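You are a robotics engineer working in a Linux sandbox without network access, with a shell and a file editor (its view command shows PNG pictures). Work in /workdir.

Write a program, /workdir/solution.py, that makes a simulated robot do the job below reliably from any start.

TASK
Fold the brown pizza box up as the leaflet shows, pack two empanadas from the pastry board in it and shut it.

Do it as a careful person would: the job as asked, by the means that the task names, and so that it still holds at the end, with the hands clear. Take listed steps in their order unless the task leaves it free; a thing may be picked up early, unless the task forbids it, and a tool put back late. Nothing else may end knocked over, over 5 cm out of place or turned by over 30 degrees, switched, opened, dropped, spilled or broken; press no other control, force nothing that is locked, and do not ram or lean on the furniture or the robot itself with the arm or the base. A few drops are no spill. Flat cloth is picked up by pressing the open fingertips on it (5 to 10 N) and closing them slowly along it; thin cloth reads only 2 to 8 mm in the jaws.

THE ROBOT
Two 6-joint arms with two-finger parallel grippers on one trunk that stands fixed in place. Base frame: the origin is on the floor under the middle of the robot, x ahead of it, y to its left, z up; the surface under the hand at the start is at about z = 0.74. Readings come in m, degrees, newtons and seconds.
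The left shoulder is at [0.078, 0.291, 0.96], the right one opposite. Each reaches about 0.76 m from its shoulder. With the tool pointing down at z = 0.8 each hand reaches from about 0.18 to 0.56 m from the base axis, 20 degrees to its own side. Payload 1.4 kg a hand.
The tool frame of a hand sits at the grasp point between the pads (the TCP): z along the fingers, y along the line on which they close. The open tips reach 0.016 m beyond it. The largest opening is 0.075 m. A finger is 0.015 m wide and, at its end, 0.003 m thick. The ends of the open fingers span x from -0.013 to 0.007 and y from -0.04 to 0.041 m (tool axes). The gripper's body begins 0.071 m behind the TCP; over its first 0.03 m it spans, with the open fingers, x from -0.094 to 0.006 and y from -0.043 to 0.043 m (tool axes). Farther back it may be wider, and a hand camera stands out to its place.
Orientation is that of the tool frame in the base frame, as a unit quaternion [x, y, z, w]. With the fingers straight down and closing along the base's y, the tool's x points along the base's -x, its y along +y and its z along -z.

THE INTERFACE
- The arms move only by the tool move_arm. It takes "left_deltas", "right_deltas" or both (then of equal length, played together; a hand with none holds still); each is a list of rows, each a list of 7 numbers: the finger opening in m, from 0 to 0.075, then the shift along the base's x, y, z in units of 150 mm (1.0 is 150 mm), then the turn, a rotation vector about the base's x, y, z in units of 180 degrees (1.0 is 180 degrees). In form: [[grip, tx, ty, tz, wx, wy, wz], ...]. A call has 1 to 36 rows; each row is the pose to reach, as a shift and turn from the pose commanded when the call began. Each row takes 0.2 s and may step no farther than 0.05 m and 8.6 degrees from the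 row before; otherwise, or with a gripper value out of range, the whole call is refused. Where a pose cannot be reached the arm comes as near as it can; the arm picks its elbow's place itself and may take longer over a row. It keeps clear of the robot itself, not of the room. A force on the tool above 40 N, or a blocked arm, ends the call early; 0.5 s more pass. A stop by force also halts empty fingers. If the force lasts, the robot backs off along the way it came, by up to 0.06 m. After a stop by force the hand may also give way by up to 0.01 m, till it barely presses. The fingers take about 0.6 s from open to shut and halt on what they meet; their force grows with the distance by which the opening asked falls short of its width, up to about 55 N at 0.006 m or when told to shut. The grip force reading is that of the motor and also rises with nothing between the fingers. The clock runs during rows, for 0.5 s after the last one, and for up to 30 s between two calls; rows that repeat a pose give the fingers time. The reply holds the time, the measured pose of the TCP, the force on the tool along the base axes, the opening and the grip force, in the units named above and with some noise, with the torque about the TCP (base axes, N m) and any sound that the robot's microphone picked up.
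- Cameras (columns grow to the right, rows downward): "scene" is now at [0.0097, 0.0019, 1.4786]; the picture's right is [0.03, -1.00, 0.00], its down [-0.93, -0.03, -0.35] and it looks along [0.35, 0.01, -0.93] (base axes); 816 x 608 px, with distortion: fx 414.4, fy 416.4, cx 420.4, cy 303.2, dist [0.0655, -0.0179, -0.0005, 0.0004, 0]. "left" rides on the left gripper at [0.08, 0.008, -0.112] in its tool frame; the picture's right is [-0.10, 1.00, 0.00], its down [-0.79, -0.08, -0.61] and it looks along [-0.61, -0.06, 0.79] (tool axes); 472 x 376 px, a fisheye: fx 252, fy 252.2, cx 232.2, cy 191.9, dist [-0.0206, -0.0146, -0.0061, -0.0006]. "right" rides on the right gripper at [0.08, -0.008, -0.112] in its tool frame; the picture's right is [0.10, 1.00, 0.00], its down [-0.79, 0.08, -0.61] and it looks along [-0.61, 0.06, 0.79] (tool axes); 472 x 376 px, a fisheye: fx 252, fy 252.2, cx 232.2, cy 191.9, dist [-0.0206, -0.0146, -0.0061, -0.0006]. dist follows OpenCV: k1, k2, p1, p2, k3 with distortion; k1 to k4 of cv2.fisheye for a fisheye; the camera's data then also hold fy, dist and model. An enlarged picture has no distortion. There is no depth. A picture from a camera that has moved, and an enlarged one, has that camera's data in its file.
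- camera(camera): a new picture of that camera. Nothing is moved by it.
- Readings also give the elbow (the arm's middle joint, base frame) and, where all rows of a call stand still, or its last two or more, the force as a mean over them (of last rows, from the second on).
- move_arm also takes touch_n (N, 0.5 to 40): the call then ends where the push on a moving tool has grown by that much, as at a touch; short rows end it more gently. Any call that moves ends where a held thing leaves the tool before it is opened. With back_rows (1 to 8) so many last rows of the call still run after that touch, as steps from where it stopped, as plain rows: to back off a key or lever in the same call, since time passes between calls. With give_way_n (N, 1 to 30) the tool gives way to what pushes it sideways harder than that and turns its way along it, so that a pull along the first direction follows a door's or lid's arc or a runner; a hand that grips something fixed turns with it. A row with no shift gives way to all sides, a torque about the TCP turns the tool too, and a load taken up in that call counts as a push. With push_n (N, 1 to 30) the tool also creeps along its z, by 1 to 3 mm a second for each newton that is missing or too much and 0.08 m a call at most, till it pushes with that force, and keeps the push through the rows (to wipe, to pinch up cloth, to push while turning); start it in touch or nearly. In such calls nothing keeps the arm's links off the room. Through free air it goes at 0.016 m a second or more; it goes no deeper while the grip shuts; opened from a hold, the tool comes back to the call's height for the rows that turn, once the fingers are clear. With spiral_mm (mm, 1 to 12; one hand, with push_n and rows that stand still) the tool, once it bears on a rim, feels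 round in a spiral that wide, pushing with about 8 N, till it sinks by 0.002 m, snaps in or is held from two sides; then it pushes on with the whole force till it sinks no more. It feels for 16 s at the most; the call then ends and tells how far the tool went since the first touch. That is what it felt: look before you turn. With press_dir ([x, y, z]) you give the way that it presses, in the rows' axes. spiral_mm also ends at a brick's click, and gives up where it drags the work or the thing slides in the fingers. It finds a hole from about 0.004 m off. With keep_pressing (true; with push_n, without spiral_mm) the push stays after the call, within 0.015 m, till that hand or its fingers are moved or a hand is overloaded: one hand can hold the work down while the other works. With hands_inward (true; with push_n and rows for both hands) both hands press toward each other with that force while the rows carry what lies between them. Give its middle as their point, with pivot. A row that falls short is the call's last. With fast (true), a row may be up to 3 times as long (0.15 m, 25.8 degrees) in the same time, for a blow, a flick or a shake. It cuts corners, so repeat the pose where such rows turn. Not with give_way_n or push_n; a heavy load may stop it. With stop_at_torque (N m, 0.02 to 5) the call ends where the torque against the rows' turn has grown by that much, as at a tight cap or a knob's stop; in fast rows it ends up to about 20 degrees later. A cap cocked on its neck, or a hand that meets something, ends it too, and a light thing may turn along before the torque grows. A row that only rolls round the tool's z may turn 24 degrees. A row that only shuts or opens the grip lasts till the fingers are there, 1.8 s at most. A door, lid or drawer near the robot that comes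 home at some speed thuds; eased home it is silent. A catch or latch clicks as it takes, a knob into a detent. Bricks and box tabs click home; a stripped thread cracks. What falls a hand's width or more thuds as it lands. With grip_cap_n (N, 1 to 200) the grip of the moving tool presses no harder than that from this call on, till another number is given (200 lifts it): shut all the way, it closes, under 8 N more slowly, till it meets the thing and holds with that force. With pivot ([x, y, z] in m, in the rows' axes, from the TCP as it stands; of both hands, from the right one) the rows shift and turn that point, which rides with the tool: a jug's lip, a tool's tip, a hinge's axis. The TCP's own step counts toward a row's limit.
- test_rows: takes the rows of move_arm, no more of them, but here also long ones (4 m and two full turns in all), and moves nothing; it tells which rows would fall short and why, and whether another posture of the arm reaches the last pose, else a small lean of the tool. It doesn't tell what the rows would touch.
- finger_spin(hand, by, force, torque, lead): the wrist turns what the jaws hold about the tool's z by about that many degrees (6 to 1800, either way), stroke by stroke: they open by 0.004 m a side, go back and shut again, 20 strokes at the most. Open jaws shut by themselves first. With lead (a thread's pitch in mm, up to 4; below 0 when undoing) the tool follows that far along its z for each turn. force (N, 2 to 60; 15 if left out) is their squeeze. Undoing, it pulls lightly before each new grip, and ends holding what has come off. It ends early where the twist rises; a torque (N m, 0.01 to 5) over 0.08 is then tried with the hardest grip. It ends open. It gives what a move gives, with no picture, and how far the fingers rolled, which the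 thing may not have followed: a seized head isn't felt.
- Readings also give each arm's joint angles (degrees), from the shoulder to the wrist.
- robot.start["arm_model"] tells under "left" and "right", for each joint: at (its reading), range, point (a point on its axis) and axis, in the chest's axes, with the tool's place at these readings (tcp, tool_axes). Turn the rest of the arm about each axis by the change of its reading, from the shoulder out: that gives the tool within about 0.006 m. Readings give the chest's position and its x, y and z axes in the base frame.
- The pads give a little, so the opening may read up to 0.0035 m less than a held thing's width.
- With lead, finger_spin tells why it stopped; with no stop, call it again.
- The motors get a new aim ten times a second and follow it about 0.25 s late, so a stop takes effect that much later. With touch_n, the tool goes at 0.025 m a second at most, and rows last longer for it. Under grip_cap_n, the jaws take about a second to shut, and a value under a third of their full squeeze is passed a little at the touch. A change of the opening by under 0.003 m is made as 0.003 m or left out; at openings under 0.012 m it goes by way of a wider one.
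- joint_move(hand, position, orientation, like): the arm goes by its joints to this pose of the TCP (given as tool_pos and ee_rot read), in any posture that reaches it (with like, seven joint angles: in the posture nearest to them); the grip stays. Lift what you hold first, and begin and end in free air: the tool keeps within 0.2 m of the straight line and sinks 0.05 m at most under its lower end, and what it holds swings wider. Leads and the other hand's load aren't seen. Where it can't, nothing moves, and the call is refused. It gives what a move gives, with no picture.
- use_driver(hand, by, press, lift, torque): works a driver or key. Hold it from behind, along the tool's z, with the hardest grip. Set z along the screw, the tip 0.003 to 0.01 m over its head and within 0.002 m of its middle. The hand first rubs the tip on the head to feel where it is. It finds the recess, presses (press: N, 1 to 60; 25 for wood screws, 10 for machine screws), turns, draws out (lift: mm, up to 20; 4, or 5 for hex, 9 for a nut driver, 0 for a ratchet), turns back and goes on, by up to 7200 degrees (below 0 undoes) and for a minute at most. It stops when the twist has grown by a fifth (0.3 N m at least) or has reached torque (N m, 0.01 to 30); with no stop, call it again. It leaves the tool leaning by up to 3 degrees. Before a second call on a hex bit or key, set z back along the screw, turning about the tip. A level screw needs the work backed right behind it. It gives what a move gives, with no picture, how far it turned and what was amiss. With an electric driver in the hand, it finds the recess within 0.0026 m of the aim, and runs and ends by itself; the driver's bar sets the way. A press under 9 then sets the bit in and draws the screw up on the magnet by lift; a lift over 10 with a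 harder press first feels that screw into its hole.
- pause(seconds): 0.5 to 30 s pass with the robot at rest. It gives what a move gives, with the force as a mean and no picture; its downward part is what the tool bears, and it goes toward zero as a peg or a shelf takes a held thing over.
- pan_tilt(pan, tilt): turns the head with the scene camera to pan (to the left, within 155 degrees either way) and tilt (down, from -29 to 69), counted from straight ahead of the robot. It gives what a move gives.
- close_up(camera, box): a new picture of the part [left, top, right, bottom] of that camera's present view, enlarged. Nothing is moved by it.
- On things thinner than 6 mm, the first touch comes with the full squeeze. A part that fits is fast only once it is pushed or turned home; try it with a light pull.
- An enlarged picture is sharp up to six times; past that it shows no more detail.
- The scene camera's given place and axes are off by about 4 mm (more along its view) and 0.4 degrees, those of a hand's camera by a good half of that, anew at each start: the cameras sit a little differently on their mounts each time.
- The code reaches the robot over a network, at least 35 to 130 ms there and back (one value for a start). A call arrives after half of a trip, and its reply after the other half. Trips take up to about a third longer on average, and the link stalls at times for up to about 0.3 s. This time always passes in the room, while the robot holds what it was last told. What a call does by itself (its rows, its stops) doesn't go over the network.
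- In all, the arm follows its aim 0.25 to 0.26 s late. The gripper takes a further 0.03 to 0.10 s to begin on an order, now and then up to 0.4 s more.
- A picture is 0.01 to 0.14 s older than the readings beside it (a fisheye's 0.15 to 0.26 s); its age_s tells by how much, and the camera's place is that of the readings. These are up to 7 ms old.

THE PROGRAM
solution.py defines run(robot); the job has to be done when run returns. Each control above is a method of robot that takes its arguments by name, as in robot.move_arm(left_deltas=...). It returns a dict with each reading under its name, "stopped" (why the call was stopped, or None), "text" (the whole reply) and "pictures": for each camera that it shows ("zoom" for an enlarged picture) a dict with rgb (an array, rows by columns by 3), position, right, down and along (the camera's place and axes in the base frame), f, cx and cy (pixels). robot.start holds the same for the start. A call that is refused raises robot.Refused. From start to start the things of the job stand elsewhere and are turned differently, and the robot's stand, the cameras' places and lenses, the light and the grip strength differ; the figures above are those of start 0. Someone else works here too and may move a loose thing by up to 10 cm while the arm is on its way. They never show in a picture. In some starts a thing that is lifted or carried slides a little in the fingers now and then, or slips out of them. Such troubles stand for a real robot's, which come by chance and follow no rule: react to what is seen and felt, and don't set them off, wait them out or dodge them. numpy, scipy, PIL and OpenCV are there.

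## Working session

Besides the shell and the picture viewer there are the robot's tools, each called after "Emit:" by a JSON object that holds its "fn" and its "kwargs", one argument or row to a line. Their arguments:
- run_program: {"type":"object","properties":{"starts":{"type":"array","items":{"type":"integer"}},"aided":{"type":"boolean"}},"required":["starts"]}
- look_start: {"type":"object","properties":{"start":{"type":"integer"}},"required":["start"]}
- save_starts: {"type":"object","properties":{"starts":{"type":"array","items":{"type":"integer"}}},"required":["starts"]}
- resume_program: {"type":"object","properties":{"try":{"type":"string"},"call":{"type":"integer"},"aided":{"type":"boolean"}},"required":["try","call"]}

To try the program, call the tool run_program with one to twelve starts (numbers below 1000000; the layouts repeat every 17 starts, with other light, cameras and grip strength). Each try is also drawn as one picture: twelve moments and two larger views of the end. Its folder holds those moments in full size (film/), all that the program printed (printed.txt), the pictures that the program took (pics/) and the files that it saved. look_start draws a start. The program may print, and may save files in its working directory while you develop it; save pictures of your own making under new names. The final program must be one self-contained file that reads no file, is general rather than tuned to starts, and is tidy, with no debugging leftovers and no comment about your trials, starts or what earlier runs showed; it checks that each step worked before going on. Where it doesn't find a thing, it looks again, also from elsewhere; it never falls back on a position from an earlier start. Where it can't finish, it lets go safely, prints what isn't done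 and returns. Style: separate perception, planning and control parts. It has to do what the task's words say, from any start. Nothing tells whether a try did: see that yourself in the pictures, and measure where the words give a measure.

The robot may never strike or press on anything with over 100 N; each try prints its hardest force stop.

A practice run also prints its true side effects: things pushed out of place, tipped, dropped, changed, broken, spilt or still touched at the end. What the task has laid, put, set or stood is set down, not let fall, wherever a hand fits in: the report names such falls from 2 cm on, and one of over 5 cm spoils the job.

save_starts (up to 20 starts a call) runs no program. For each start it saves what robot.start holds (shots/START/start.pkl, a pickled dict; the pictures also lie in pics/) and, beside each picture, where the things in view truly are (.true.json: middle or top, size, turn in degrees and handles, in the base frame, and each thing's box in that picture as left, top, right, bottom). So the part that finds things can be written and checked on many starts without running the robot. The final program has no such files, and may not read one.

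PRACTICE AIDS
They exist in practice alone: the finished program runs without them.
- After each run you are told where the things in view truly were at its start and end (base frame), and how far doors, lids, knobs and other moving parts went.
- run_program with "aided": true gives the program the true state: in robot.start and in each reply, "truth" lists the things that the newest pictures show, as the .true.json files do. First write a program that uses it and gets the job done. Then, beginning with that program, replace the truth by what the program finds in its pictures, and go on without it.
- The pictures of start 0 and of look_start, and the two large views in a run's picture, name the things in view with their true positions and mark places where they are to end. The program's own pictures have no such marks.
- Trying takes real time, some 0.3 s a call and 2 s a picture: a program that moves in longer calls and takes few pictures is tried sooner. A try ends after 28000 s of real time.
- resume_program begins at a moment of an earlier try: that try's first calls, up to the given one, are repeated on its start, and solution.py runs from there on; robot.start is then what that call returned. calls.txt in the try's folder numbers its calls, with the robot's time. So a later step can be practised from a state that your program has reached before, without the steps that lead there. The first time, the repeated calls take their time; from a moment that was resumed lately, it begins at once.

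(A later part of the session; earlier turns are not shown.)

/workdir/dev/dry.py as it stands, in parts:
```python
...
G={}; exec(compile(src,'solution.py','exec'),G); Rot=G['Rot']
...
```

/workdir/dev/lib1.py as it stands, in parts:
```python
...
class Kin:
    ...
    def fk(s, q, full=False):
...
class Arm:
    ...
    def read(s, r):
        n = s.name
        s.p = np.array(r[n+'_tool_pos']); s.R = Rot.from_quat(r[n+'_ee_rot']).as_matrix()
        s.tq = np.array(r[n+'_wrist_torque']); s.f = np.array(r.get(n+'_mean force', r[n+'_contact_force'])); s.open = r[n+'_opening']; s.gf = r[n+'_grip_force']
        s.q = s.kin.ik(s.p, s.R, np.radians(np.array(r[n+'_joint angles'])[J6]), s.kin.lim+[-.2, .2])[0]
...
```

```bash
cd /workdir && cat dev/lib1.py
```

```text
import numpy as np, pickle, cv2, time
from scipy.spatial.transform import Rotation as Rot
from scipy.optimize import least_squares
np.set_printoptions(precision=1, suppress=True, linewidth=170)
_LOG = []
def log(*a):
    with open('log.txt', 'a') as f: print(*a, file=f)
DOWN = np.diag([-1., 1., -1.]); MM = 1e-3; TABLE = 0.740; CARD = 0.003
J6 = [0, 1, 3, 4, 5, 6]
def rodr(a, t):
    K = np.array([[0, -a[2], a[1]], [a[2], 0, -a[0]], [-a[1], a[0], 0]]); return np.eye(3)+np.sin(t)*K+(1-np.cos(t))*(K@K)
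def rot(axis, deg):
    a = np.asarray({'x': (1, 0, 0), 'y': (0, 1, 0), 'z': (0, 0, 1)}[axis] if isinstance(axis, str) else axis, float)
    return rodr(a/np.linalg.norm(a), np.radians(deg))
def rvec(R): return Rot.from_matrix(R).as_rotvec()
def rexp(v):
    n = np.linalg.norm(v); return np.eye(3) if n < 1e-12 else rodr(v/n, n)
def project(c, P):
    d = np.asarray(P)-np.asarray(c['position']); x = d@np.asarray(c['right']); y = d@np.asarray(c['down']); z = d@np.asarray(c['along'])
    m = c.get('model')
    if m == 'fisheye':
        r = np.hypot(x, y)+1e-12; t = np.minimum(np.arctan2(r, z), 1.35); k = c['dist']; td = t*(1+k[0]*t**2+k[1]*t**4+k[2]*t**6+k[3]*t**8); a, b = x/r*td, y/r*td
    else:
        a, b = x/z, y/z
        if m == 'radial':
            k = c['dist']; r2 = a*a+b*b; f = 1+k[0]*r2+k[1]*r2**2+k[4]*r2**3
            a, b = a*f+2*k[2]*a*b+k[3]*(r2+2*a*a), b*f+k[2]*(r2+2*b*b)+2*k[3]*a*b
    return c['cx']+c['f']*a, c['cy']+c.get('fy', c['f'])*b
class Kin:
    def __init__(s, start, name):
        m = start['arm_model'][name]; o = np.array(start['chest position']); A = np.array(start['chest axes']).T
        s.at = np.radians(np.array(m['at'])[J6]); s.lim = np.radians(np.array(m['range'])[J6])
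        s.pt = np.array(m['point'])[J6]@A.T+o; ax = np.array(m['axis'])[J6]@A.T; s.ax = ax/np.linalg.norm(ax, axis=1)[:, None]
        s.p0 = A@np.array(m['tcp'])+o; s.R0 = Rot.from_matrix(A@np.array(m['tool_axes']).T).as_matrix()
    def fk(s, q, full=False):
        R = np.eye(3); t = np.zeros(3); P = []; A = []
        for i in range(6):
            P.append(R@s.pt[i]+t); A.append(R@s.ax[i])
            Q = rodr(s.ax[i], q[i]-s.at[i]); t = t+R@(s.pt[i]-Q@s.pt[i]); R = R@Q
        p = R@s.p0+t; R = R@s.R0
        if not full: return p, R
        P = np.array(P); A = np.array(A)
        return p, R, np.vstack([np.cross(A, p-P).T, A.T]), P
    def ik(s, p, R, q=None, lim=None):
        q = (s.at if q is None else q).copy(); lim = s.lim if lim is None else lim
        for it in range(80):
            p1, R1, J, _ = s.fk(q, True); e = np.r_[p-p1, 0.2*rvec(R@R1.T)]; J[3:] *= 0.2
            if np.linalg.norm(e) < 3e-5: return q, True
            d = np.linalg.solve(J.T@J+2e-5*np.eye(6), J.T@e); d *= min(1, 0.3/np.abs(d).max())
            q1 = np.clip(q+d, lim[:, 0], lim[:, 1])
            if np.abs(q1-q).max() < 1e-5: break
            q = q1
        return q, False
LAG = np.radians([.42, .9, 1.0, .9, .95, .95]); SAG = np.radians([0, .1, .15, .1, 0, 0]); PLAY = np.radians([.2, .05, .05, .25, .25, .7])
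STIFF = np.array([80, 80, 80, 10, 10, 10.])
class Unreachable(Exception): pass
class Arm:
    W = np.zeros(6); ff = np.zeros(6)
    def __init__(s, name, r):
        s.name = name; s.kin = Kin(r, name); s.off = np.zeros(6); s.mount = np.zeros(3); s.side = np.zeros(6); s.read(r)
        s.cp, s.cR, s.g = s.p.copy(), s.R.copy(), min(0.075, s.open); s.qd = s.q.copy(); s.obs = []; s.extra = np.zeros((2, 6))
    def read(s, r):
        n = s.name
        s.p = np.array(r[n+'_tool_pos']); s.R = Rot.from_quat(r[n+'_ee_rot']).as_matrix()
        s.tq = np.array(r[n+'_wrist_torque']); s.f = np.array(r.get(n+'_mean force', r[n+'_contact_force'])); s.open = r[n+'_opening']; s.gf = r[n+'_grip_force']
        s.q = s.kin.ik(s.p, s.R, np.radians(np.array(r[n+'_joint angles'])[J6]), s.kin.lim+[-.2, .2])[0]
    def link(s): return s.q+s.off-PLAY*s.side
    def pose(s): return s.kin.fk(s.link())
    def force(s, r):
        p, R, J, _ = s.kin.fk(s.link(), True); Jt = J[:3]+np.cross(J[3:].T, R@r).T
        return np.linalg.lstsq(Jt.T/STIFF[:, None], s.qd+s.ff-s.link(), rcond=None)[0]
    def goal(s): return s.kin.fk(s.qd)
    def solve(s, p, R, q):
        q, ok = s.kin.ik(p, R, q, s.kin.lim+s.off[:, None]+np.radians([2.5, -2.5]))
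        if not ok: raise Unreachable(f'{s.name} {p*1000} {np.degrees(q)}')
        return q
    def path(s, wps, v, w):
        out = []; (p, R), g, q, W = s.goal(), s.g, s.qd, s.W
        for i, wp in enumerate(wps):
            wp = list(wp)+[None]*(5-len(wp)); W1 = wp[4] if wp[4] is not None else W if wp[0] is None else np.zeros(6)
            p1 = p if wp[0] is None else np.asarray(wp[0], float); R1 = R if wp[1] is None else wp[1]; g1 = g if wp[2] is None else wp[2]
            rv = rvec(R1@R.T)
            n = wp[3] or max(1, int(np.ceil(max(np.linalg.norm(p1-p)/(v*0.2), np.degrees(np.linalg.norm(rv))/(w*0.2))-1e-6)))
            ts = np.arange(1, n+1)/n
            if i == len(wps)-1 and not wp[3] and max(np.linalg.norm(p1-p)/0.008, np.linalg.norm(rv)/0.03) > n: ts = np.r_[ts[:-1], 1-np.array([.45, .12, 0])/n]
            for t in ts:
                q = s.solve(p+(p1-p)*t, rexp(rv*t)@R, q); out.append((q, g+(g1-g)*t if g1 > -0.5 and g > -0.5 else g1, W+(W1-W)*t))
            p, R, g, W = p1, R1, g1, W1
        return out
    def commands(s, path):
        out = []
        for q, g, W in path:
            ff = s.kin.fk(q, True)[2].T@W/STIFF
            s.side = np.clip(s.side+(q-s.qd)/np.radians(0.05), -1, 1); s.qd = q; s.g = g; s.W = W; s.ff = ff
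            s.qc = q+ff-s.off+(s.lag(q)+PLAY)*s.side-SAG
            out.append((*s.kin.fk(s.qc), float(np.clip(g, 0, 0.075))))
        return out
    def load(s, q):
        p, R, J, P = s.kin.fk(q, True)
        pts = np.array([(P[1]+P[2])/2, P[2], (P[2]+P[3])/2, P[3], P[4], p+R@[-0.04, 0, -0.11]]); m = np.array([1.0, 0.5, 0.6, 0.4, 0.4, 0.9]); first = np.array([1, 1, 2, 2, 3, 5])
        return np.array([9.8*(m*(first >= i))@(np.cross(pts-P[i], [0, 0, -1.])@J[3:, i]) for i in range(6)])
    def lag(s, q):
        ex = np.where(s.side > 0, s.extra[0], s.extra[1])
        return np.radians([.42, 0, 0, .6, .9, .95]+np.array([0, .17, .19, .5, .5, 0])*np.abs(s.load(q)))+ex
    def rows(s, cmds):
        rows = [[g]+((p-s.cp)/0.15).tolist()+(rvec(R@s.cR.T)/np.pi).tolist() for p, R, g in cmds]
        s.cp, s.cR = cmds[-1][:2]
        return rows
class Bot:
    def __init__(s, robot):
        s.r = robot; s.h = {n: Arm(n, robot.start) for n in ('left', 'right')}; s.n = 0; s.last = robot.start
        s.scene = {k: v for k, v in robot.start['pictures']['scene'].items() if k != 'rgb'}
    def __getstate__(s): return {k: v for k, v in s.__dict__.items() if k not in ('r', 'last')}
    def call(s, name, **k):
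        k.pop('_', None)
        r = getattr(s.r, name)(**k); s.n += 1; s.last = r
        if 'left_tool_pos' in r:
            for h in s.h.values(): h.read(r)
        for t in r.get('truth', []):
            if t['name'] == 'brown pizza box': s.tbox = t
        return r
    def move(s, left=None, right=None, v=0.15, w=25, **opt):
        ps = {n: s.h[n].path(x, v, w) for n, x in (('left', left), ('right', right)) if x is not None}
        r = s.play(ps, **opt); s.save(str(s.n), False); return r
    def play(s, ps, **opt):
        N = max(len(x) for x in ps.values())
        for x in ps.values(): x += [x[-1]]*(N-len(x))
        raw = {n: [(s.h[n].cp, s.h[n].cR, s.h[n].g)]+s.h[n].commands(x) for n, x in ps.items()}; cs = {n: [] for n in ps}
        for i in range(N):
            m = max(int(max(np.linalg.norm(x[i+1][0]-x[i][0])/0.048, np.degrees(np.linalg.norm(rvec(x[i+1][1]@x[i][1].T)))/8.3))+1 for x in raw.values())
            for n, x in raw.items():
                (p0, R0, g0), (p1, R1, g1) = x[i], x[i+1]
                cs[n] += [(p0+(p1-p0)*k/m, rexp(rvec(R1@R0.T)*k/m)@R0, g1) for k in range(1, m+1)]
        for a in range(0, len(cs[n]), 36):
            r = s.call('move_arm', **{n+'_deltas': s.h[n].rows(x[a:a+36]) for n, x in cs.items()}, **opt)
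            if r['stopped'] or 'short' in r['text']:
                log('STOP', r['stopped'], [l for l in r['text'].split('\n') if 'short' in l])
                for n in ps:
                    h = s.h[n]; h.cp, h.cR = h.p.copy(), h.R.copy(); h.qd = h.link()
                return r
        for n in ps:
            h = s.h[n]
            with open('k.txt', 'a') as f: print(*np.r_[h.q-h.qc, h.kin.fk(h.q, True)[2].T@np.r_[h.f, h.tq]].round(4), file=f)
        for l in r['text'].split('\n'):
            if l.split(':')[0].split('_')[0].split(' ')[0] not in ('clock', 'left', 'right', 'chest', 'head', 'stops'): log('TEXT', l)
        return r
    def settle(s, name, tol=1.2, n=3):
        h = s.h[name]
        for it in range(n):
            e = h.qd-h.link(); (p, R), (pg, Rg) = h.pose(), h.goal()
            if it == 0:
                with open('fr.txt', 'a') as f: print(name, *np.r_[h.load(h.qd), h.side, np.degrees(h.lag(h.qd)+e*h.side)].round(3), file=f)
            if np.linalg.norm(p-pg) < tol*MM and np.linalg.norm(rvec(R@Rg.T)) < 0.012: break
            for j in range(6):
                if abs(e[j]) < np.radians([.08, .08, .1, .15, .15, .3][j]): continue
                if abs(h.side[j]) == 1: h.extra[int(h.side[j] < 0), j] = np.clip(h.extra[int(h.side[j] < 0), j]+0.8*e[j]*h.side[j], -0.012, 0.02)
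                if e[j]*h.side[j] > 0 or abs(e[j]) > np.radians([.15, .15, .2, .3, .3, .6][j]): h.side[j] = np.sign(e[j])
            s.play({name: [(h.qd, h.g, h.W)]*2})
    def zoom(s, P, half=70):
        u, v = project(s.scene, np.asarray(P, float)); hx, hy = half, half*608/816
        u = np.clip(u, hx, 816-hx); v = np.clip(v, hy, 608-hy)
        return s.call('close_up', camera='scene', box=[int(u-hx), int(v-hy), int(u+hx), int(v+hy)])['pictures']['zoom']
    def hzoom(s, name, P, half=45):
        h = s.h[name]; p, R = h.pose(); sg = 1 if name == 'left' else -1
        A = np.array([[-0.10*sg, 1, 0], [-0.79, -0.08*sg, -0.61], [-0.61, -0.06*sg, 0.79]])@R.T
        c = dict(position=p+R@[0.08, 0.008*sg, -0.112], right=A[0], down=A[1], along=A[2], model='fisheye', f=252, cx=232, cy=190, dist=[-.0206, -.0146, -.0061, 0])
        u, v = project(c, np.asarray(P, float)); hx, hy = half, half*376/472
        u = np.clip(u, hx, 472-hx); v = np.clip(v, hy, 376-hy)
        return s.call('close_up', camera=name, box=[int(u-hx), int(v-hy), int(u+hx), int(v+hy)])['pictures']['zoom']
    def look(s, cam):
        pic = s.call('camera', camera=cam)['pictures'][cam]
        if cam == 'scene': s.scene = {k: v for k, v in pic.items() if k != 'rgb'}
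        return pic
    def angles(s):
        t = {x['name'].replace('brown pizza box', 'B').strip(): x for x in s.last.get('truth', [])}
        return ' '.join(f"{''.join(w[0] for w in k[2:].split()).upper() if ' ' in k[2:] else k[2:]}={x['now']:.1f}" for k, x in sorted(t.items()) if 'now' in x and k[0] == 'B' and abs(x['now']) > 0.45) + (f" |{np.round(s.loc(np.array(t["B"]["centre"]))).astype(int)}{t["B"]["yaw"]:.0f},{t["B"]["tilt"]}" if 'B' in t else '')
    # box frame helpers (mm, z above the table)
    def W(s, u, v, z): return s.c+s.B@np.array([u, v, z])*MM
    def loc(s, P): return s.B.T@(P-s.c)/MM
    def aim(s, cam, lu=0, lv=0):
        t = np.hypot(lu, lv); return s.B@(rot((-lv, lu, 0), t) if t else np.eye(3))@rot('z', cam-180)@DOWN
    def at(s, uvz, R, g=0., finger=0, n=None, F=(0, 0, 0), cmd=None):
        F = s.B@np.asarray(F, float); r = R@tip(g, finger)
        return (s.W(*uvz)-r, R, g if cmd is None else cmd, n, np.r_[F, np.cross(r, F)])
    def rep(s, tag, name, finger=0):
        h = s.h[name]; p, R = h.pose(); pg, Rg = h.goal()
        log(f"{s.n} {tag} {name[0]} tip{s.loc(p+R@tip(h.open if finger else 0, finger))} goal{s.loc(pg+Rg@tip(h.g if h.g >= 0 else h.open, finger)).round().astype(int)} F{s.B.T@h.force(tip(h.open, finger))} o{h.open*1000:.0f}/{h.gf:.0f} {s.angles()}")
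    def save(s, tag, say=True):
        pickle.dump(s, open(f'ck_{tag}.pkl', 'wb')) if False else pickle.dump(dict(bot={k: v for k, v in s.__getstate__().items() if k != 'h'}, h={n: {k: (v if k != 'kin' else v.__dict__) for k, v in h.__dict__.items()} for n, h in s.h.items()}), open(f'ck_{tag}.pkl', 'wb'))
        if say: log('CHECKPOINT', tag, 'call', s.n)
    @staticmethod
    def load(robot, path):
        d = pickle.load(open(path, 'rb')); s = Bot.__new__(Bot); s.__dict__.update(d['bot']); s.r = robot; s.last = robot.start; s.h = {}
        for n, x in d['h'].items():
            h = s.h[n] = Arm.__new__(Arm); h.__dict__.update(x); h.kin = Kin.__new__(Kin); h.kin.__dict__.update(x['kin'])
        return s
def tip(g=0., finger=0): return np.array([0.0035, finger*g/2, 0.016])
```

```bash
cd /workdir && cat dev/prim.py && cat dev/e21.py && cat dev/mk.sh mk.sh 2>/dev/null
```

```text
def sync(b,cam='scene',P=(0,40,20)):
    if cam=='scene': pic=b.zoom(b.W(*P),95)
    else: pic=b.look(cam)
    T={t['name']:t for t in b.last['truth']}; t=b.tbox
    ax=[np.array(T[k]['pivot']) for k in ('brown pizza box front wall','brown pizza box back wall') if k in T]
    b.c=np.r_[t['centre'][:2],TABLE]; b.B=rot('z',t['yaw'])
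    if len(ax)==2: d=ax[1]-ax[0]; b.B=rot('z',(t['yaw']+np.degrees(np.arctan2(-d[0],d[1])))/2)
    log(b.n,'sync',b.c*1000,t['yaw'],b.angles()); return pic
def side_of(b,R,n): return 1 if R[:,1]@(b.B@np.r_[n[0],n[1],0])>0 else -1
def press(b,uv,R,N,z=3,top=70):
    return [b.at((*uv,top),R),b.at((*uv,z+8),R),b.at((*uv,z),R,n=2),b.at((*uv,z),R,n=3,F=(0,0,-N))]
def rise(b,name,dz=70):
    p,R=b.h[name].goal(); return [(p,R,None,2),(p+[0,0,dz*MM],R)]
def cs(d): return np.cos(np.radians(d)),np.sin(np.radians(d))
def now(b,part):
    t=[x['now'] for x in b.last.get('truth',[]) if x['name']=='brown pizza box '+part and 'now' in x]; return t[0] if t else -1
class Flap:
    def __init__(s,b,name,c,n,L,R,part): s.b,s.name,s.c,s.n,s.L,s.R,s.part=b,name,np.array(c,float),np.array(n,float),L,R,part; s.f=side_of(b,R,n); s.g=0.045; s.t=-7
    def tilt(s,t): return rot(s.b.B@np.cross(np.r_[s.n,0],[0,0,1]),t)@s.R
    def at(s,x,z,n=None,F=(0,0)): return s.b.at((*(s.c+s.n*x),z),s.tilt(s.t),s.g,s.f,n,(*(s.n*F[0]),F[1]))
    def push(s,ph,radial,tang): c,k=cs(ph); return -radial*c-tang*k,-radial*k+tang*c
    def where(s):
        h=s.b.h[s.name]; p,R=h.pose(); P=s.b.loc(p+R@tip(h.open,s.f)); return (P[:2]-s.c)@s.n,P[2]
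    def go(s,tag,wps,**k):
        b=s.b; b.move(**{s.name:wps},**k); h=b.h[s.name]; x,z=s.where(); F=b.B.T@h.force(tip(h.open,s.f)); bx=b.loc(np.array(b.tbox['centre']))
        log(f"{b.n} {tag} {x:.0f},{z:.1f} F{F[:2]@s.n:.1f},{F[2]:.1f} ={now(b,s.part):.0f} bx{bx[0]:.0f},{bx[1]:.0f},{b.tbox['yaw']:.0f}"); return x,z
    def near(s): return [s.at(s.L+9,75),s.at(s.L+9,9)]
    def catch(s,N=5.5,T=2.6):
        L=s.L; s.b.settle(s.name)
        s.go('down',[s.at(L+9,0,3),s.at(L+9,0,2,(0,-2))])
        s.go('push',[s.at(L-1,0,4,(-N-1,-2))])
        x,z=s.go('lift',[s.at(L-1,0,2,(-N,0))]+[s.at(L*cs(p)[0],L*cs(p)[1],2,s.push(p,N,T*min(1,p/12))) for p in (8,17,27,38)])
        ok=x>L*.79-9
        s.go('back',[s.at(L*.95,L*.35+(0 if ok else 8),3),s.at(L+8,L*.25,2),s.at(L+8,2 if ok else 9,2)]); return ok
    def sweep(s,M=0.11,last=170):
        L=s.L; r=0.72*L; T=M/L/MM; s.t=-3
        x,z=s.go('up',[s.at(L*.97,2,3,(-4,0))]+[s.at(L*cs(p)[0],L*cs(p)[1]-8,n,s.push(p,N,T)) for p,N,n in ((30,4.5,3),(48,3.5,2),(66,1.5,2))])
        T=M/r/MM; goal=66
        for i in range(10):
            ph=np.degrees(np.arccos(min(1,x/L)) if x>0 else np.arctan2(z-3,x))
            if i: T=np.clip(T+0.6*np.radians(goal-ph)*r*(0.17+0.33*cs(ph)[0]**2),1,8)
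            if ph>152: break
            goal=min(ph+26,160); c,k=cs(goal)
            x,z=s.go(f' {ph:.0f}>{goal:.0f} T{T:.1f}',[s.at(r*c,3+r*k,3,s.push(goal-8,0,T))])
        c,k=cs(last); s.go('flat',[s.at(r*c,3+r*k,3,s.push(last,0,T+2)),(None,None,None,1)])
    def leave(s):
        L=s.L; r=.72*L; s.go('leave',[s.at(-r*.85,r*.6,2,(0,-1)),s.at(-r*.3,r,3),s.at(12,r,3),s.at(14,L+35)])
def run(robot):
    b=Bot.load(robot,'/workdir/runs/009_start16/ck_cal.pkl')
    for k,(sg,part) in enumerate(((1,'right side'),(-1,'left side'))):
        f=Flap(b,'left',(81.5*sg,40),(sg,0),43.2,b.aim(90,0,6),part); RH=b.aim(190,-12 if sg>0 else 0,-30)
        b.move(left=f.near(),right=(rise(b,'right',25) if k else [])+press(b,(-25*sg,-30),RH,24,top=28 if k else 70)); sync(b,'left')
        for i in range(3):
            if f.catch(): break
        f.sweep(); f.leave()
    b.move(left=[b.at((0,150,150),b.aim(90))],right=rise(b,'right',100)); sync(b); b.save('sides')
#!/bin/bash
cd /workdir; cat dev/lib1.py dev/flat.py dev/cal1.py dev/prim.py "$@" > solution.py
```

Emit:
{"fn": "resume_program", "kwargs": {
  "try": "runs/009_start16",
  "call": 23,
  "aided": true
}}

```text
start 16: the program ran to its end; ended at 137 s after 62 calls; force stops 0; side effects: none; picture: runs/027_start16/film.png
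truly, at the start (base frame, m): brown pizza box middle [0.387, 0.152, 0.741], turned -6.0 degrees; empanada middle [0.333, -0.188, 0.769], turned 117.0 degrees; brown pizza box inside top [0.387, 0.153, 0.743], turned -6.0 degrees; empanada middle [0.41, -0.136, 0.769], turned 129.0 degrees; pastry board middle [0.372, -0.162, 0.747], turned 124.0 degrees; brown pizza box left side middle [0.285, 0.163, 0.741], turned to 0.0 degrees (shut 90.0, open 0.0); brown pizza box left front ear middle [0.274, 0.063, 0.741], turned to -0.0 degrees (shut 90.0, open 0.0); brown pizza box front wall middle [0.377, 0.054, 0.741], turned to -0.0 degrees (shut 90.0, open 0.0); brown pizza box wall top middle [0.374, 0.029, 0.741], turned to -0.0 degrees (shut 90.0, open 0.0); brown pizza box inner wall middle [0.372, 0.005, 0.741], turned to 0.0 degrees (shut 90.0, open 0.0); brown pizza box left back ear middle [0.295, 0.26, 0.741], turned to 0.0 degrees (shut 90.0, open 0.0); brown pizza box back wall middle [0.398, 0.249, 0.741], turned to -0.0 degrees (shut 90.0, open 0.0); brown pizza box right side middle [0.49, 0.141, 0.741], turned to 0.0 degrees (shut 90.0, open 0.0); brown pizza box right front ear middle [0.479, 0.041, 0.741], turned to -0.0 degrees (shut 90.0, open 0.0); brown pizza box right back ear middle [0.5, 0.238, 0.741], turned to 0.0 degrees (shut 90.0, open 0.0); brown pizza box left lid wing middle [0.315, 0.354, 0.741], turned to 0.0 degrees (shut 90.0, open 0.0)
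truly, at the end (base frame, m): brown pizza box middle [0.382, 0.143, 0.742], turned -6.0 degrees; empanada middle [0.333, -0.188, 0.769], turned 117.0 degrees; brown pizza box inside top [0.382, 0.145, 0.743], turned -6.0 degrees; empanada middle [0.41, -0.136, 0.769], turned 129.0 degrees; brown pizza box front wall middle [0.373, 0.046, 0.742], turned to 0.0 degrees (shut 90.0, open 0.0); brown pizza box left front ear middle [0.27, 0.054, 0.742], turned to 0.0 degrees (shut 90.0, open 0.0); brown pizza box wall top middle [0.37, 0.021, 0.742], turned to -0.0 degrees (shut 90.0, open 0.0); brown pizza box inner wall middle [0.368, -0.004, 0.742], turned to -0.0 degrees (shut 90.0, open 0.0); brown pizza box left side middle [0.28, 0.153, 0.742], turned to 0.0 degrees (shut 90.0, open 0.0); brown pizza box right front ear middle [0.475, 0.034, 0.742], turned to 0.0 degrees (shut 90.0, open 0.0); brown pizza box lid middle [0.401, 0.334, 0.742], turned to -0.0 degrees (shut 90.0, open 0.0); brown pizza box back wall middle [0.392, 0.241, 0.742], turned to 0.0 degrees (shut 90.0, open 0.0); brown pizza box right side middle [0.485, 0.133, 0.742], turned to 0.4 degrees (shut 90.0, open 0.0); brown pizza box left back ear middle [0.289, 0.251, 0.742], turned to 0.0 degrees (shut 90.0, open 0.0); brown pizza box left lid wing middle [0.308, 0.346, 0.742], turned to 0.0 degrees (shut 90.0, open 0.0); brown pizza box right lid wing middle [0.494, 0.328, 0.742], turned to 0.0 degrees (shut 90.0, open 0.0)
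truly, parts that move: brown pizza box left side turns from 90 (shut) to 0 (open) degrees: 0 at the start, 0 to 0 on the way, 0 at the end; brown pizza box left front ear turns from 90 (shut) to 0 (open) degrees: -0 at the start, -0 to -0 on the way, 0 at the end; brown pizza box front wall turns from 90 (shut) to 0 (open) degrees: -0 at the start, -0 to -0 on the way, 0 at the end; brown pizza box wall top turns from 90 (shut) to 0 (open) degrees: -0 at the start, -0 to -0 on the way, -0 at the end; brown pizza box inner wall turns from 90 (shut) to 0 (open) degrees: 0 at the start, 0 to 0 on the way, -0 at the end; brown pizza box left back ear turns from 90 (shut) to 0 (open) degrees: 0 at the start, 0 to 0 on the way, 0 at the end; brown pizza box back wall turns from 90 (shut) to 0 (open) degrees: -0 at the start, -0 to -0 on the way, 0 at the end; brown pizza box right side turns from 90 (shut) to 0 (open) degrees: 0 at the start, 0 to 0.4 on the way, 0.4 at the end
```

```bash
cd /workdir && cat runs/027_start16/log.txt; ls runs/027_start16 runs/027_start16/pics
```

```text
25 sync [388. 152. 740.] -6.0  |[0 0 1]-6,0
29 down 49,1.3 F0.5,-2.7 =0 bx0,0,-6
30 push 38,2.0 F-5.7,-3.2 =-0 bx0,0,-6
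31 lift 7,17.6 F-3.0,0.5 =0 bx-1,-0,-6
32 back 51,6.7 F0.1,0.6 =0 bx-1,-0,-6
35 down 48,1.3 F0.3,-2.6 =0 bx-1,-0,-6
36 push 37,1.7 F-6.1,-2.8 =-0 bx-1,-0,-6
37 lift 7,17.7 F-3.4,0.8 =0 bx-1,-0,-6
38 back 47,8.3 F0.2,0.1 =0 bx-1,-0,-6
40 down 52,1.1 F0.1,-2.4 =0 bx-1,-0,-6
41 push 36,1.7 F-5.7,-3.1 =-0 bx-1,-0,-6
42 lift 5,18.9 F-2.9,0.1 =0 bx-1,-0,-6
43 back 46,5.2 F0.4,0.9 =0 bx-1,-0,-6
44 up 18,31.6 F-3.1,-0.1 =0 bx-1,-0,-6
45  66>92 T3.5 13,38.7 F-4.8,0.2 =0 bx-1,-0,-6
46  73>99 T4.8 12,39.7 F-6.4,-0.4 =0 bx-1,-0,-6
47  74>100 T6.3 9,39.4 F-7.7,-0.7 =0 bx-1,-0,-6
48  78>104 T7.6 5,39.4 F-8.7,-1.7 =0 bx-1,-0,-6
49  83>109 T8.0 4,39.9 F-9.0,-2.7 =0 bx-1,-0,-6
50  85>111 T8.0 3,39.7 F-8.8,-3.1 =0 bx-2,-0,-6
51  86>112 T8.0 3,39.7 F-8.8,-3.2 =0 bx-2,-0,-6
52  86>112 T8.0 3,39.7 F-8.8,-3.2 =0 bx-2,1,-6
53  86>112 T8.0 3,39.7 F-8.8,-3.2 =0 bx-2,1,-6
54  86>112 T8.0 3,39.7 F-8.8,-3.2 =0 bx-2,1,-6
55 flat 14,33.6 F-2.3,-15.3 =0 bx-2,1,-6
56 leave 16,79.8 F-0.3,-0.2 =0 bx-2,1,-6
STOP None ['right hand out of reach, approached as far as the arm can: row 3 (row 3: the arm would meet the other arm; short by 0.022 m and 4.0 degrees)']
58 sync [386. 153. 740.] -6.0  |[0 0 1]-6,0
STOP None ['left hand out of reach, approached as far as the arm can: row 1 (row 1: the arm would meet the other arm; short by 0.027 m and 2.0 degrees)']
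59 down -107,82.6 F0.1,-1.1 =0 bx0,0,-6
STOP None ['left hand out of reach, approached as far as the arm can: row 1 (row 1: the arm would meet the other arm; short by 0.025 m and 6.0 degrees)']
60 push -107,82.6 F-6.3,0.7 =0 bx0,0,-6
STOP None ['left hand out of reach, approached as far as the arm can: row 1 (row 1: the arm would meet the other arm; short by 0.015 m and 8.0 degrees)']
61 lift -107,82.2 F-5.8,0.4 =0 bx0,0,-6
STOP None ['left hand out of reach, approached as far as the arm can: row 1 (row 1: the arm would meet the other arm; short by 0.008 m and 6.0 degrees)']
62 back -107,83.2 F0.0,0.0 =0 bx0,0,-6
STOP None ['left hand out of reach, approached as far as the arm can: row 1 (row 1: the arm would meet the other arm; short by 0.026 m and 2.0 degrees)']
63 down -107,82.6 F0.1,-1.1 =0 bx0,0,-6
STOP None ['left hand out of reach, approached as far as the arm can: row 1 (row 1: the arm would meet the other arm; short by 0.026 m and 6.0 degrees)']
64 push -107,82.6 F-6.3,0.7 =0 bx0,0,-6
STOP None ['left hand out of reach, approached as far as the arm can: row 1 (row 1: the arm would meet the other arm; short by 0.014 m and 8.0 degrees)']
65 lift -107,82.2 F-5.8,0.4 =0 bx0,0,-6
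STOP None ['left hand out of reach, approached as far as the arm can: row 1 (row 1: the arm would meet the other arm; short by 0.008 m and 6.0 degrees)']
66 back -107,83.2 F0.0,0.0 =0 bx0,0,-6
STOP None ['left hand out of reach, approached as far as the arm can: row 1 (row 1: the arm would meet the other arm; short by 0.026 m and 2.0 degrees)']
67 down -107,82.6 F0.1,-1.1 =0 bx0,0,-6
STOP None ['left hand out of reach, approached as far as the arm can: row 1 (row 1: the arm would meet the other arm; short by 0.025 m and 6.0 degrees)']
68 push -107,82.6 F-6.3,0.7 =0 bx0,0,-6
STOP None ['left hand out of reach, approached as far as the arm can: row 1 (row 1: the arm would meet the other arm; short by 0.015 m and 8.0 degrees)']
69 lift -107,82.2 F-5.8,0.4 =0 bx0,0,-6
STOP None ['left hand out of reach, approached as far as the arm can: row 1 (row 1: the arm would meet the other arm; short by 0.008 m and 6.0 degrees)']
70 back -107,83.2 F0.0,0.0 =0 bx0,0,-6
STOP None ['left hand out of reach, approached as far as the arm can: row 1 (row 1: the arm would meet the other arm; short by 0.037 m and 5.0 degrees)']
71 up -107,82.9 F-2.9,0.3 =0 bx0,0,-6
STOP None ['left hand out of reach, approached as far as the arm can: row 1 (row 1: the arm would meet the other arm; short by 0.017 m and 7.0 degrees)']
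72  143>160 T3.5 -107,82.7 F-1.6,-2.0 =0 bx0,0,-6
STOP None ['left hand out of reach, approached as far as the arm can: row 1 (row 1: the arm would meet the other arm; short by 0.022 m and 5.0 degrees)']
73  143>160 T5.6 -107,82.6 F-2.6,-3.2 =0 bx0,0,-6
STOP None ['left hand out of reach, approached as far as the arm can: row 1 (row 1: the arm would meet the other arm; short by 0.019 m and 7.0 degrees)']
74  143>160 T7.7 -107,82.6 F-3.5,-4.4 =0 bx0,0,-6
STOP None ['left hand out of reach, approached as far as the arm can: row 1 (row 1: the arm would meet the other arm; short by 0.021 m and 8.0 degrees)']
75  143>160 T8.0 -107,82.6 F-3.7,-4.6 =0 bx0,0,-6
STOP None ['left hand out of reach, approached as far as the arm can: row 1 (row 1: the arm would meet the other arm; short by 0.02 m and 8.0 degrees)']
76  143>160 T8.0 -107,82.6 F-3.7,-4.6 =0 bx0,0,-6
STOP None ['left hand out of reach, approached as far as the arm can: row 1 (row 1: the arm would meet the other arm; short by 0.02 m and 8.0 degrees)']
77  143>160 T8.0 -107,82.6 F-3.7,-4.6 =0 bx0,0,-6
STOP None ['left hand out of reach, approached as far as the arm can: row 1 (row 1: the arm would meet the other arm; short by 0.02 m and 8.0 degrees)']
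78  143>160 T8.0 -107,82.5 F-3.7,-4.6 =0 bx0,0,-6
STOP None ['left hand out of reach, approached as far as the arm can: row 1 (row 1: the arm would meet the other arm; short by 0.021 m and 8.0 degrees)']
79  143>160 T8.0 -107,82.5 F-3.7,-4.6 =0 bx0,0,-6
STOP None ['left hand out of reach, approached as far as the arm can: row 1 (row 1: the arm would meet the other arm; short by 0.02 m and 8.0 degrees)']
80  143>160 T8.0 -107,82.5 F-3.7,-4.6 =0 bx0,0,-6
STOP None ['left hand out of reach, approached as far as the arm can: row 1 (row 1: the arm would meet the other arm; short by 0.02 m and 8.0 degrees)']
81  143>160 T8.0 -107,82.5 F-3.7,-4.6 =0 bx0,0,-6
STOP None ['left hand out of reach, approached as far as the arm can: row 1 (row 1: the arm would meet the other arm; short by 0.026 m and 6.0 degrees)']
82 flat -107,82.5 F-1.6,-7.2 =0 bx0,0,-6
STOP None ['left hand out of reach, approached as far as the arm can: row 1 (row 1: the arm would meet the other arm; short by 0.046 m and 3.0 degrees)']
83 leave -108,82.0 F0.0,0.0 =0 bx0,0,-6
TEXT the right forearm leant on something, up to 5 N
85 sync [382. 143. 740.] -6.0  |[0 0 2]-6,0
CHECKPOINT sides call 85
runs/027_start16:
calls.txt
ck_24.pkl
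ck_29.pkl
ck_30.pkl
ck_31.pkl
ck_32.pkl
ck_35.pkl
ck_36.pkl
ck_37.pkl
ck_38.pkl
ck_40.pkl
ck_41.pkl
ck_42.pkl
ck_43.pkl
ck_44.pkl
ck_45.pkl
ck_46.pkl
ck_47.pkl
ck_48.pkl
ck_49.pkl
ck_50.pkl
ck_51.pkl
ck_52.pkl
ck_53.pkl
ck_54.pkl
ck_55.pkl
ck_56.pkl
ck_57.pkl
ck_59.pkl
ck_60.pkl
ck_61.pkl
ck_62.pkl
ck_63.pkl
ck_64.pkl
ck_65.pkl
ck_66.pkl
ck_67.pkl
ck_68.pkl
ck_69.pkl
ck_70.pkl
ck_71.pkl
ck_72.pkl
ck_73.pkl
ck_74.pkl
ck_75.pkl
ck_76.pkl
ck_77.pkl
ck_78.pkl
ck_79.pkl
ck_80.pkl
ck_81.pkl
ck_82.pkl
ck_83.pkl
ck_84.pkl
ck_sides.pkl
film
film.png
fr.txt
k.txt
log.txt
pics
printed.txt
solution.py

runs/027_start16/pics:
035_left.json
035_left.png
077_left.json
077_left.png
107_zoom.json
107_zoom.png
```

View /workdir/runs/027_start16/film.png

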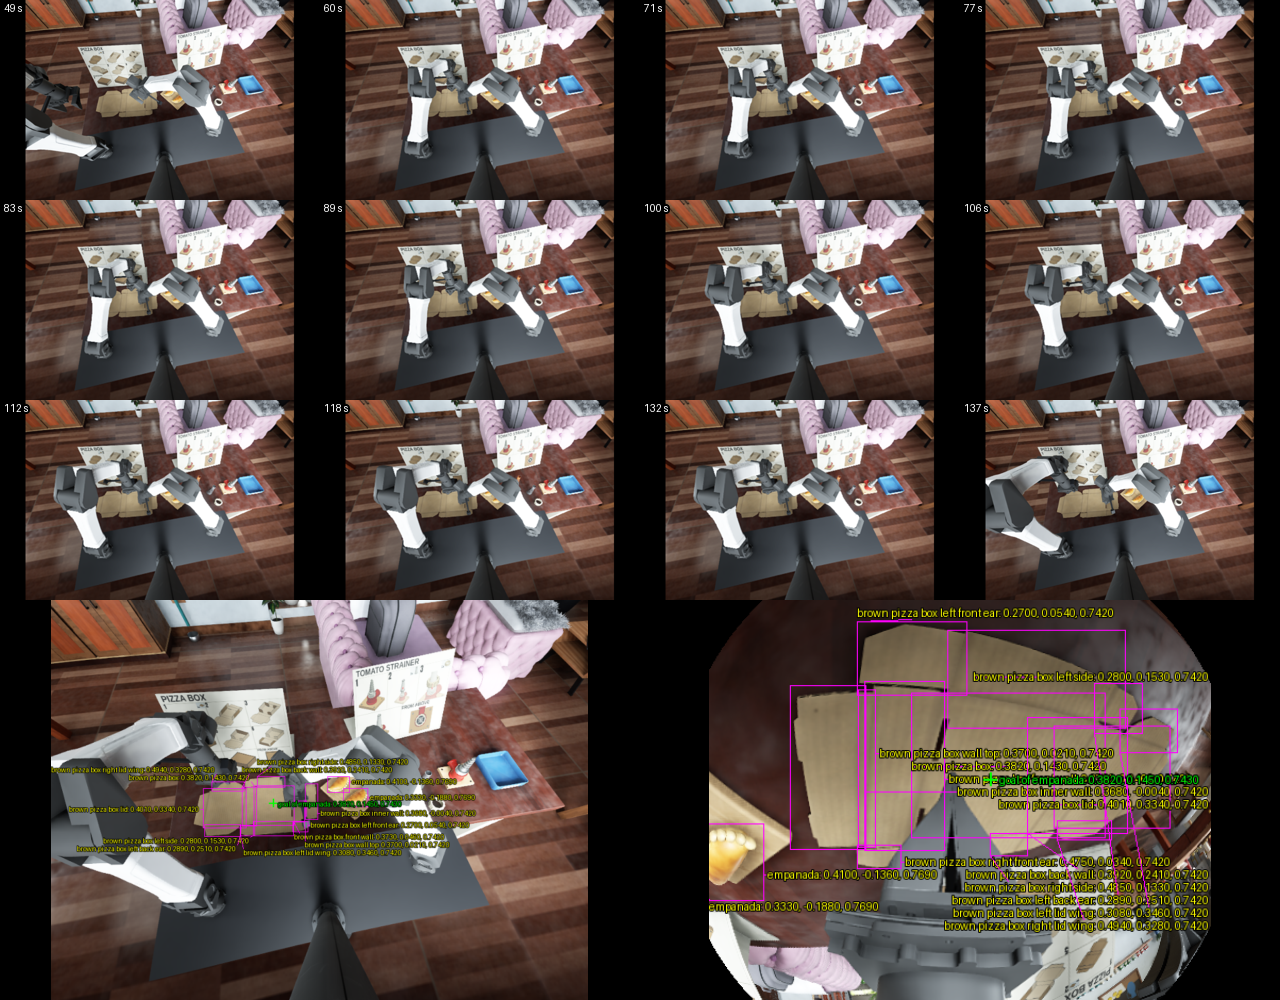

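```bash
cd /workdir
cat dev/dry.py; cat dev/cal1.py | head -70; cat dev/prim_pinch.py
```

```text
import sys,pickle,json,os,numpy as np
st=int(sys.argv[1]); os.makedirs('/tmp/dry',exist_ok=True); src=open('/workdir/solution.py').read(); os.chdir('/tmp/dry'); open('log.txt','w')
G={}; exec(compile(src,'solution.py','exec'),G); Rot=G['Rot']
start=pickle.load(open(f'/workdir/shots/{st}/start.pkl','rb')); start['truth']=json.load(open(f'/workdir/shots/{st}/pics/000_scene.true.json'))['things']
class Fake:
    Refused=Exception
    def __init__(s): s.start=start; s.t=0; s.n=0
    def reply(s,b):
        r=dict(start); r['text']=''; r['truth']=start['truth']
        for n,h in b.h.items():
            q=h.qd-h.off+G['PLAY']*h.side; p,R=h.kin.fk(q); r[n+'_tool_pos']=p; r[n+'_ee_rot']=Rot.from_matrix(R).as_quat(); r[n+'_joint angles']=np.insert(np.degrees(q),2,0); r[n+'_opening']=h.g if h.g>=0 else 0.066
        r['pictures']=dict(start['pictures'],zoom=start['pictures']['scene']); return r
    def __getattr__(s,name):
        def f(**k):
            b=sys._getframe(1).f_locals['s']; s.n+=1
            if name=='move_arm': s.t+=0.6+0.2*len(k.get('left_deltas') or k['right_deltas'])
            return s.reply(b)
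        return f
G['DRY']=True; G['truth']=lambda b,k:(_ for _ in ()).throw(IndexError()); G['observe']=lambda *a,**k:None; G['calibrate']=lambda *a,**k:None; G['DRY']=True
f=Fake(); G['run'](f); print('dry ok',f.n,'calls',round(f.t),'s')
def coarse(rgb,cam,R,c):
    img=cv2.GaussianBlur(card_image(rgb),(0,0),1.5); P0,N0,E=outline_samples(8); best=(-1e9,)
    o=np.asarray(cam['position']); P=P0@R.T+c; N=N0@R.T
    ui=np.stack(project(cam,P-0.004*N),1); uo=np.stack(project(cam,P+0.004*N),1); m=np.array([cam['cx'],cam['cy']])
    for a in np.arange(-8,8.1,2):
        M=rot('z',a)[:2,:2]
        for dx in range(-32,33,3):
            dy=np.arange(-32,33,3)[:,None]; A=(ui-m)@M.T+m; B=(uo-m)@M.T+m
            s=np.clip(sample(img,A[:,0]+dx+0*dy,A[:,1]+dy)-sample(img,B[:,0]+dx+0*dy,B[:,1]+dy),-1,2).sum(1)
            if s.max()>best[0]: best=(s.max(),a,dx,dy[s.argmax(),0])
    _,a,dx,dy=best
    Q=rexp(np.array(cam['along'])*np.radians(a)+np.array(cam['down'])*dx/cam['f']-np.array(cam['right'])*dy/cam['f'])
    return Q@R,o+Q@(c-o)
def observe(b,name):
    h=b.h[name]; cam=b.look(name); c0=b.W(0,0,3); R0=b.B
    R,c=coarse(cam['rgb'],cam,R0,c0); R,c,i=fit_pose(cam['rgb'],cam,R,c,6,(8,6,4,3,2))
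    Q=R0@R.T; h.obs.append(dict(q=h.q.copy(),side=h.side.copy(),p=c0+Q@(h.p-c),R=Q@h.R,n=i['n']))
def calibrate(h):
    pri=np.r_[[0.04]*6,[0.002]*3,[0.004]*3]
    def res(x):
        out=[]
        for o in h.obs:
            p,R=h.kin.fk(o['q']+x[:6]-PLAY*o['side']); p=p+R@x[6:9]; R=R@rexp(x[9:12])
            out.append(np.r_[(o['p']-p)*1000,np.degrees(rvec(o['R']@R.T))*3])
        return np.array(out)
    x=least_squares(lambda x:np.r_[res(x).ravel(),0.7*x/pri],np.zeros(12),x_scale=pri).x
    h.qd=h.qd+x[:6]-h.off; h.off=x[:6]; h.mount=x[6:9]
    log(h.name,'off',np.degrees(h.off),'mount',h.mount*1000,'rms',res(x).std(0),[o['n'] for o in h.obs])
PARK={'left':[0.3,0.45,0.95],'right':[0.3,-0.3,0.95]}
def begin(robot):
    b=Bot(robot); T={t['name']:t for t in robot.start['truth']}; t=T['brown pizza box']
    b.c=np.r_[t['centre'][:2],TABLE]; b.B=rot('z',t['yaw'])
    b.move(left=[(PARK['left'],DOWN)],right=[(PARK['right'],DOWN)])
    for name,poses in (('left',[((-20,40,90),90,0,20),((20,20,70),170,-10,0),((-40,0,70),240,0,0),((0,60,80),130,-20,10)]),('right',[((-20,-50,90),140,0,-25),((-10,-30,70),200,-15,-25),((-40,-60,70),290,-10,-20),((-20,-80,80),230,-20,-20)])):
        for uvz,cam,lu,lv in poses:
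            b.move(**{name:[b.at(uvz,b.aim(cam,lu,lv),0.075)]}); b.settle(name,n=1); observe(b,name)
        calibrate(b.h[name]); b.move(**{name:[(b.h[name].goal()[0]+[0,0,0.04],),(PARK[name],DOWN)]})
    return b
def sync(b,cam='scene',P=(0,40,20)):
    if cam=='scene': pic=b.zoom(b.W(*P),95)
    else: pic=b.look(cam)
    T={t['name']:t for t in b.last['truth']}; t=b.tbox
    ax=[np.array(T[k]['pivot']) for k in ('brown pizza box front wall','brown pizza box back wall') if k in T]
    b.c=np.r_[t['centre'][:2],TABLE]; b.B=rot('z',t['yaw'])
    if len(ax)==2: d=ax[1]-ax[0]; b.B=rot('z',(t['yaw']+np.degrees(np.arctan2(-d[0],d[1])))/2)
    log(b.n,'sync',b.c*1000,t['yaw'],b.angles()); return pic
def side_of(b,R,n): return 1 if R[:,1]@(b.B@np.r_[n[0],n[1],0])>0 else -1
def press(b,uv,R,N,z=3,top=70):
    return [b.at((*uv,top),R),b.at((*uv,z+8),R),b.at((*uv,z),R,n=2),b.at((*uv,z),R,n=3,F=(0,0,-N))]
def rise(b,name,dz=70):
    p,R=b.h[name].goal(); return [(p,R,None,2),(p+[0,0,dz*MM],R)]
def cs(d): return np.cos(np.radians(d)),np.sin(np.radians(d))
class Flap:
    def __init__(s,b,name,c,n,L,R): s.b,s.name,s.c,s.n,s.L,s.R=b,name,np.array(c,float),np.array(n,float),L,R; s.f=side_of(b,R,n)
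    def tilt(s,t): return rot(s.b.B@np.cross(np.r_[s.n,0],[0,0,1]),t)@s.R
    def inner(s,a,z,t,g,n=None,N=0,cmd=None): return s.b.at((*(s.c-s.n*a),z),s.tilt(t),g*MM,-s.f,n,(0,0,-N),None if cmd is None else cmd*MM)
    def go(s,tag,wps,**k): s.b.move(**{s.name:wps},**k); s.b.rep(tag,s.name,-s.f)
    def face(s,a,ph,r):
        c,k=cs(ph); return np.array([a+r*c+1.5*k,r*k-1.5*c-1.5])
    def span(s,a,ph,t):
        c,k=cs(t); P=s.face(a,ph,np.linspace(0,s.L,90)); ok=P[1]*c-P[0]*k>0; ok[-1]=True
        return (P[0]*c+P[1]*k)[ok].max()
    def roll(s,a,ph,d):
        E=s.face(a,ph,s.L); return np.degrees(np.arctan2(E[1],E[0])-np.arcsin(min(1,d/np.hypot(*E))))
    def angle(s,a,t,g):
        ph=np.arange(0,181.); return float(ph[np.argmin(np.abs(np.array([s.span(a,p,t) for p in ph])-g))])
    def opening(s): return s.b.h[s.name].open*1000+0.7
    def step(s,tag,wps,**k):
        b=s.b; b.move(**{s.name:wps},**k); h=b.h[s.name]; p,R=h.pose(); A,B=[b.loc(p+R@tip(h.open,f)) for f in (-s.f,s.f)]
        t=[x['now'] for x in b.last['truth'] if x['name']=='brown pizza box '+s.part and 'now' in x]; bx=b.loc(np.array(b.tbox['centre']))[:2]@s.n if hasattr(b,'tbox') else 0
        log(f"{b.n} {tag} A{(A[:2]-s.c)@s.n:.0f},{A[2]:.1f} B{(B[:2]-s.c)@s.n:.0f},{B[2]:.1f} o{h.open*1000:.0f}/{h.gf:.0f} ={t[0] if t else -1:.0f} bx{bx:.0f}")
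        s.true=t[0] if t else -1; return (s.c-A[:2])@s.n
    def release(s,a,t,g,N=25):
        s.a=a; s.step('rel',[s.inner(a,3,t,min(75,g+25),3,N),s.inner(a,3,t*.6,75,2,N*.6),s.inner(a,9,t*.3,75,2)])
    def first(s,t0=-3.5,N=25,phs=(8,16,24,32,40)):
        b,L=s.b,s.L; a=70-L
        b.move(**{s.name:[s.inner(a,10,t0,75)]}); b.settle(s.name)
        s.step('down',[s.inner(a,3,t0,75,2),s.inner(a,3,t0,75,3,N)])
        ar=s.step('shut',[s.inner(a,3,t0,75,1,N,-1000),s.inner(a,3,-1.5,70,5,N,-1000)],grip_cap_n=6)
        a=s.opening()-L; s.c=s.c+s.n*(a-ar)
        for ph in phs:
            t=s.roll(a,ph,0); g=s.span(a,ph,t); s.step(f' {ph}',[s.inner(a,3,t,g,2,N,-1000)],grip_cap_n=12)
            if s.opening()<g-4: break
        s.release(a,t,g)
    def stroke(s,res,tmax=35,N=25,last=171):
        b,L=s.b,s.L; t0=-1; a=min(L+3,71-s.span(0,res,t0)); g=s.span(a,res,t0)
        s.step('grab',[s.inner(a,9,t0,75,2),s.inner(a,3,t0,75,2),s.inner(a,3,t0,75,3,N),s.inner(a,3,t0,g,2,N,-1000),(None,None,None,3)],grip_cap_n=6)
        E=s.face(a,res,L); c,k=cs(t0); d=E[1]*c-E[0]*k; top=res
        while s.roll(a,top,d)<tmax and top-s.roll(a,top,d)<65: top+=1
        log(f'  res{res:.0f} a{a:.0f} g{g:.0f} d{d:.0f} top{top:.0f} t{s.roll(a,top,d):.0f}')
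        for ph in np.linspace(res,top,int((top-res)/18)+2)[1:]:
            t=s.roll(a,ph,d); g=s.span(a,ph,t); s.step(f' {ph:.0f} g{g:.0f}',[s.inner(a,3,t,g,3,N,-1000)])
        if top-t>=65:
            t1=t
            for ph in np.linspace(top,last,5)[1:]:
                t=np.interp(ph,[top,top+30,150,170],[t1,max(t1,22),24,17]); g=s.span(a,ph,t); s.step(f' {ph:.0f} g{g:.0f}',[s.inner(a,3,t,g,3,N,max(0,g-2))],grip_cap_n=14)
        s.release(a,t,s.opening()); return ph
    def away(s): s.b.move(**{s.name:[s.inner(s.a,80,0,75)]})
```

```bash
cd /workdir && cat > dev/clear.py <<'E'
from scipy.spatial import cKDTree
def _box(x,y,z,d=12):
    ax=[np.linspace(a,b,max(2,int(np.ceil((b-a)/d))+1)) for a,b in (x,y,z)]; G=np.stack(np.meshgrid(*ax,indexing='ij'),-1); m=np.ones(G.shape[:3],bool); m[1:-1,1:-1,1:-1]=False
    return G[m]
def _tube(x,r,z0,z1): return np.array([(x+r*np.cos(a),r*np.sin(a),z) for a in np.arange(0,6.28,0.35) for z in np.arange(z0,z1+1,12)])
BODY=np.vstack([_box((-94,6),(-43,43),(-101,-71)),_tube(-44,42,-190,-105),_box((55,103),(-28,28),(-140,-98)),_box((0,55),(-20,20),(-140,-115))])*MM
FINGER=np.array([(x,th,z) for z,x0,t in ((16,1,2),(4,-7,3.5),(-8,-16,5),(-20,-27,8),(-32,-40,13),(-44,-55,18),(-56,-72,22)) for x in np.linspace(x0,6,2+int((6-x0)/14)) for th in (0,t)])*MM
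def hand_points(p,R,g):
    f=FINGER+[0,g/2,0]; return np.vstack([BODY,f,f*[1,-1,1]])@R.T+p
def arm_points(kin,q,g):
    p,R,_,P=kin.fk(q,True); w=p+R@[-0.044,0,-0.19]; t=np.linspace(0,1,9)[:,None]
    return hand_points(p,R,g),np.vstack([P[1]+(P[2]-P[1])*t,P[2]+(P[3]-P[2])*t,P[3]+(w-P[3])*t[::2]])
def clearance(a,b,r=0.04):
    ta,tb=cKDTree(a[0]),cKDTree(b[0])
    return min(ta.query(b[0],distance_upper_bound=0.15)[0].min(),ta.query(b[1])[0].min()-r,tb.query(a[1])[0].min()-r,cKDTree(a[1]).query(b[1])[0].min()-2*r)
E
python3 - <<'E'
import re
s=open('/workdir/dev/lib1.py').read()
s=s.replace("""        raw = {n: [(s.h[n].cp""","""        if 'DRY' in globals():
            cl = min((clearance(*[arm_points(h.kin, *(ps[n][i][:2] if n in ps else (h.qd, h.g))) for n, h in s.h.items()]), i) for i in range(N))
            if cl[0] < 0.02: print('call', s.n+1, 'clear %.0f row %d/%d' % (cl[0]*1000, cl[1], N))
        raw = {n: [(s.h[n].cp""")
open('/workdir/dev/lib1.py','w').write(s)
E
sed -i 's#dev/lib1.py dev/flat.py#dev/lib1.py dev/clear.py dev/flat.py#' dev/mk.sh
bash dev/mk.sh dev/e21.py; python3 dev/dry.py 16 2>&1 | tail -30
```

```text
call 28 clear 18 row 9/10
call 30 clear 2 row 9/10
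call 31 clear 3 row 2/3
call 32 clear 2 row 1/3
call 33 clear 1 row 2/3
call 34 clear 1 row 0/3
call 35 clear 0 row 1/4
call 36 clear 1 row 1/12
call 37 clear 5 row 2/12
call 46 clear 12 row 2/3
call 47 clear 8 row 2/3
call 48 clear 6 row 2/4
call 49 clear 8 row 0/12
dry ok 28 calls 52 s
```

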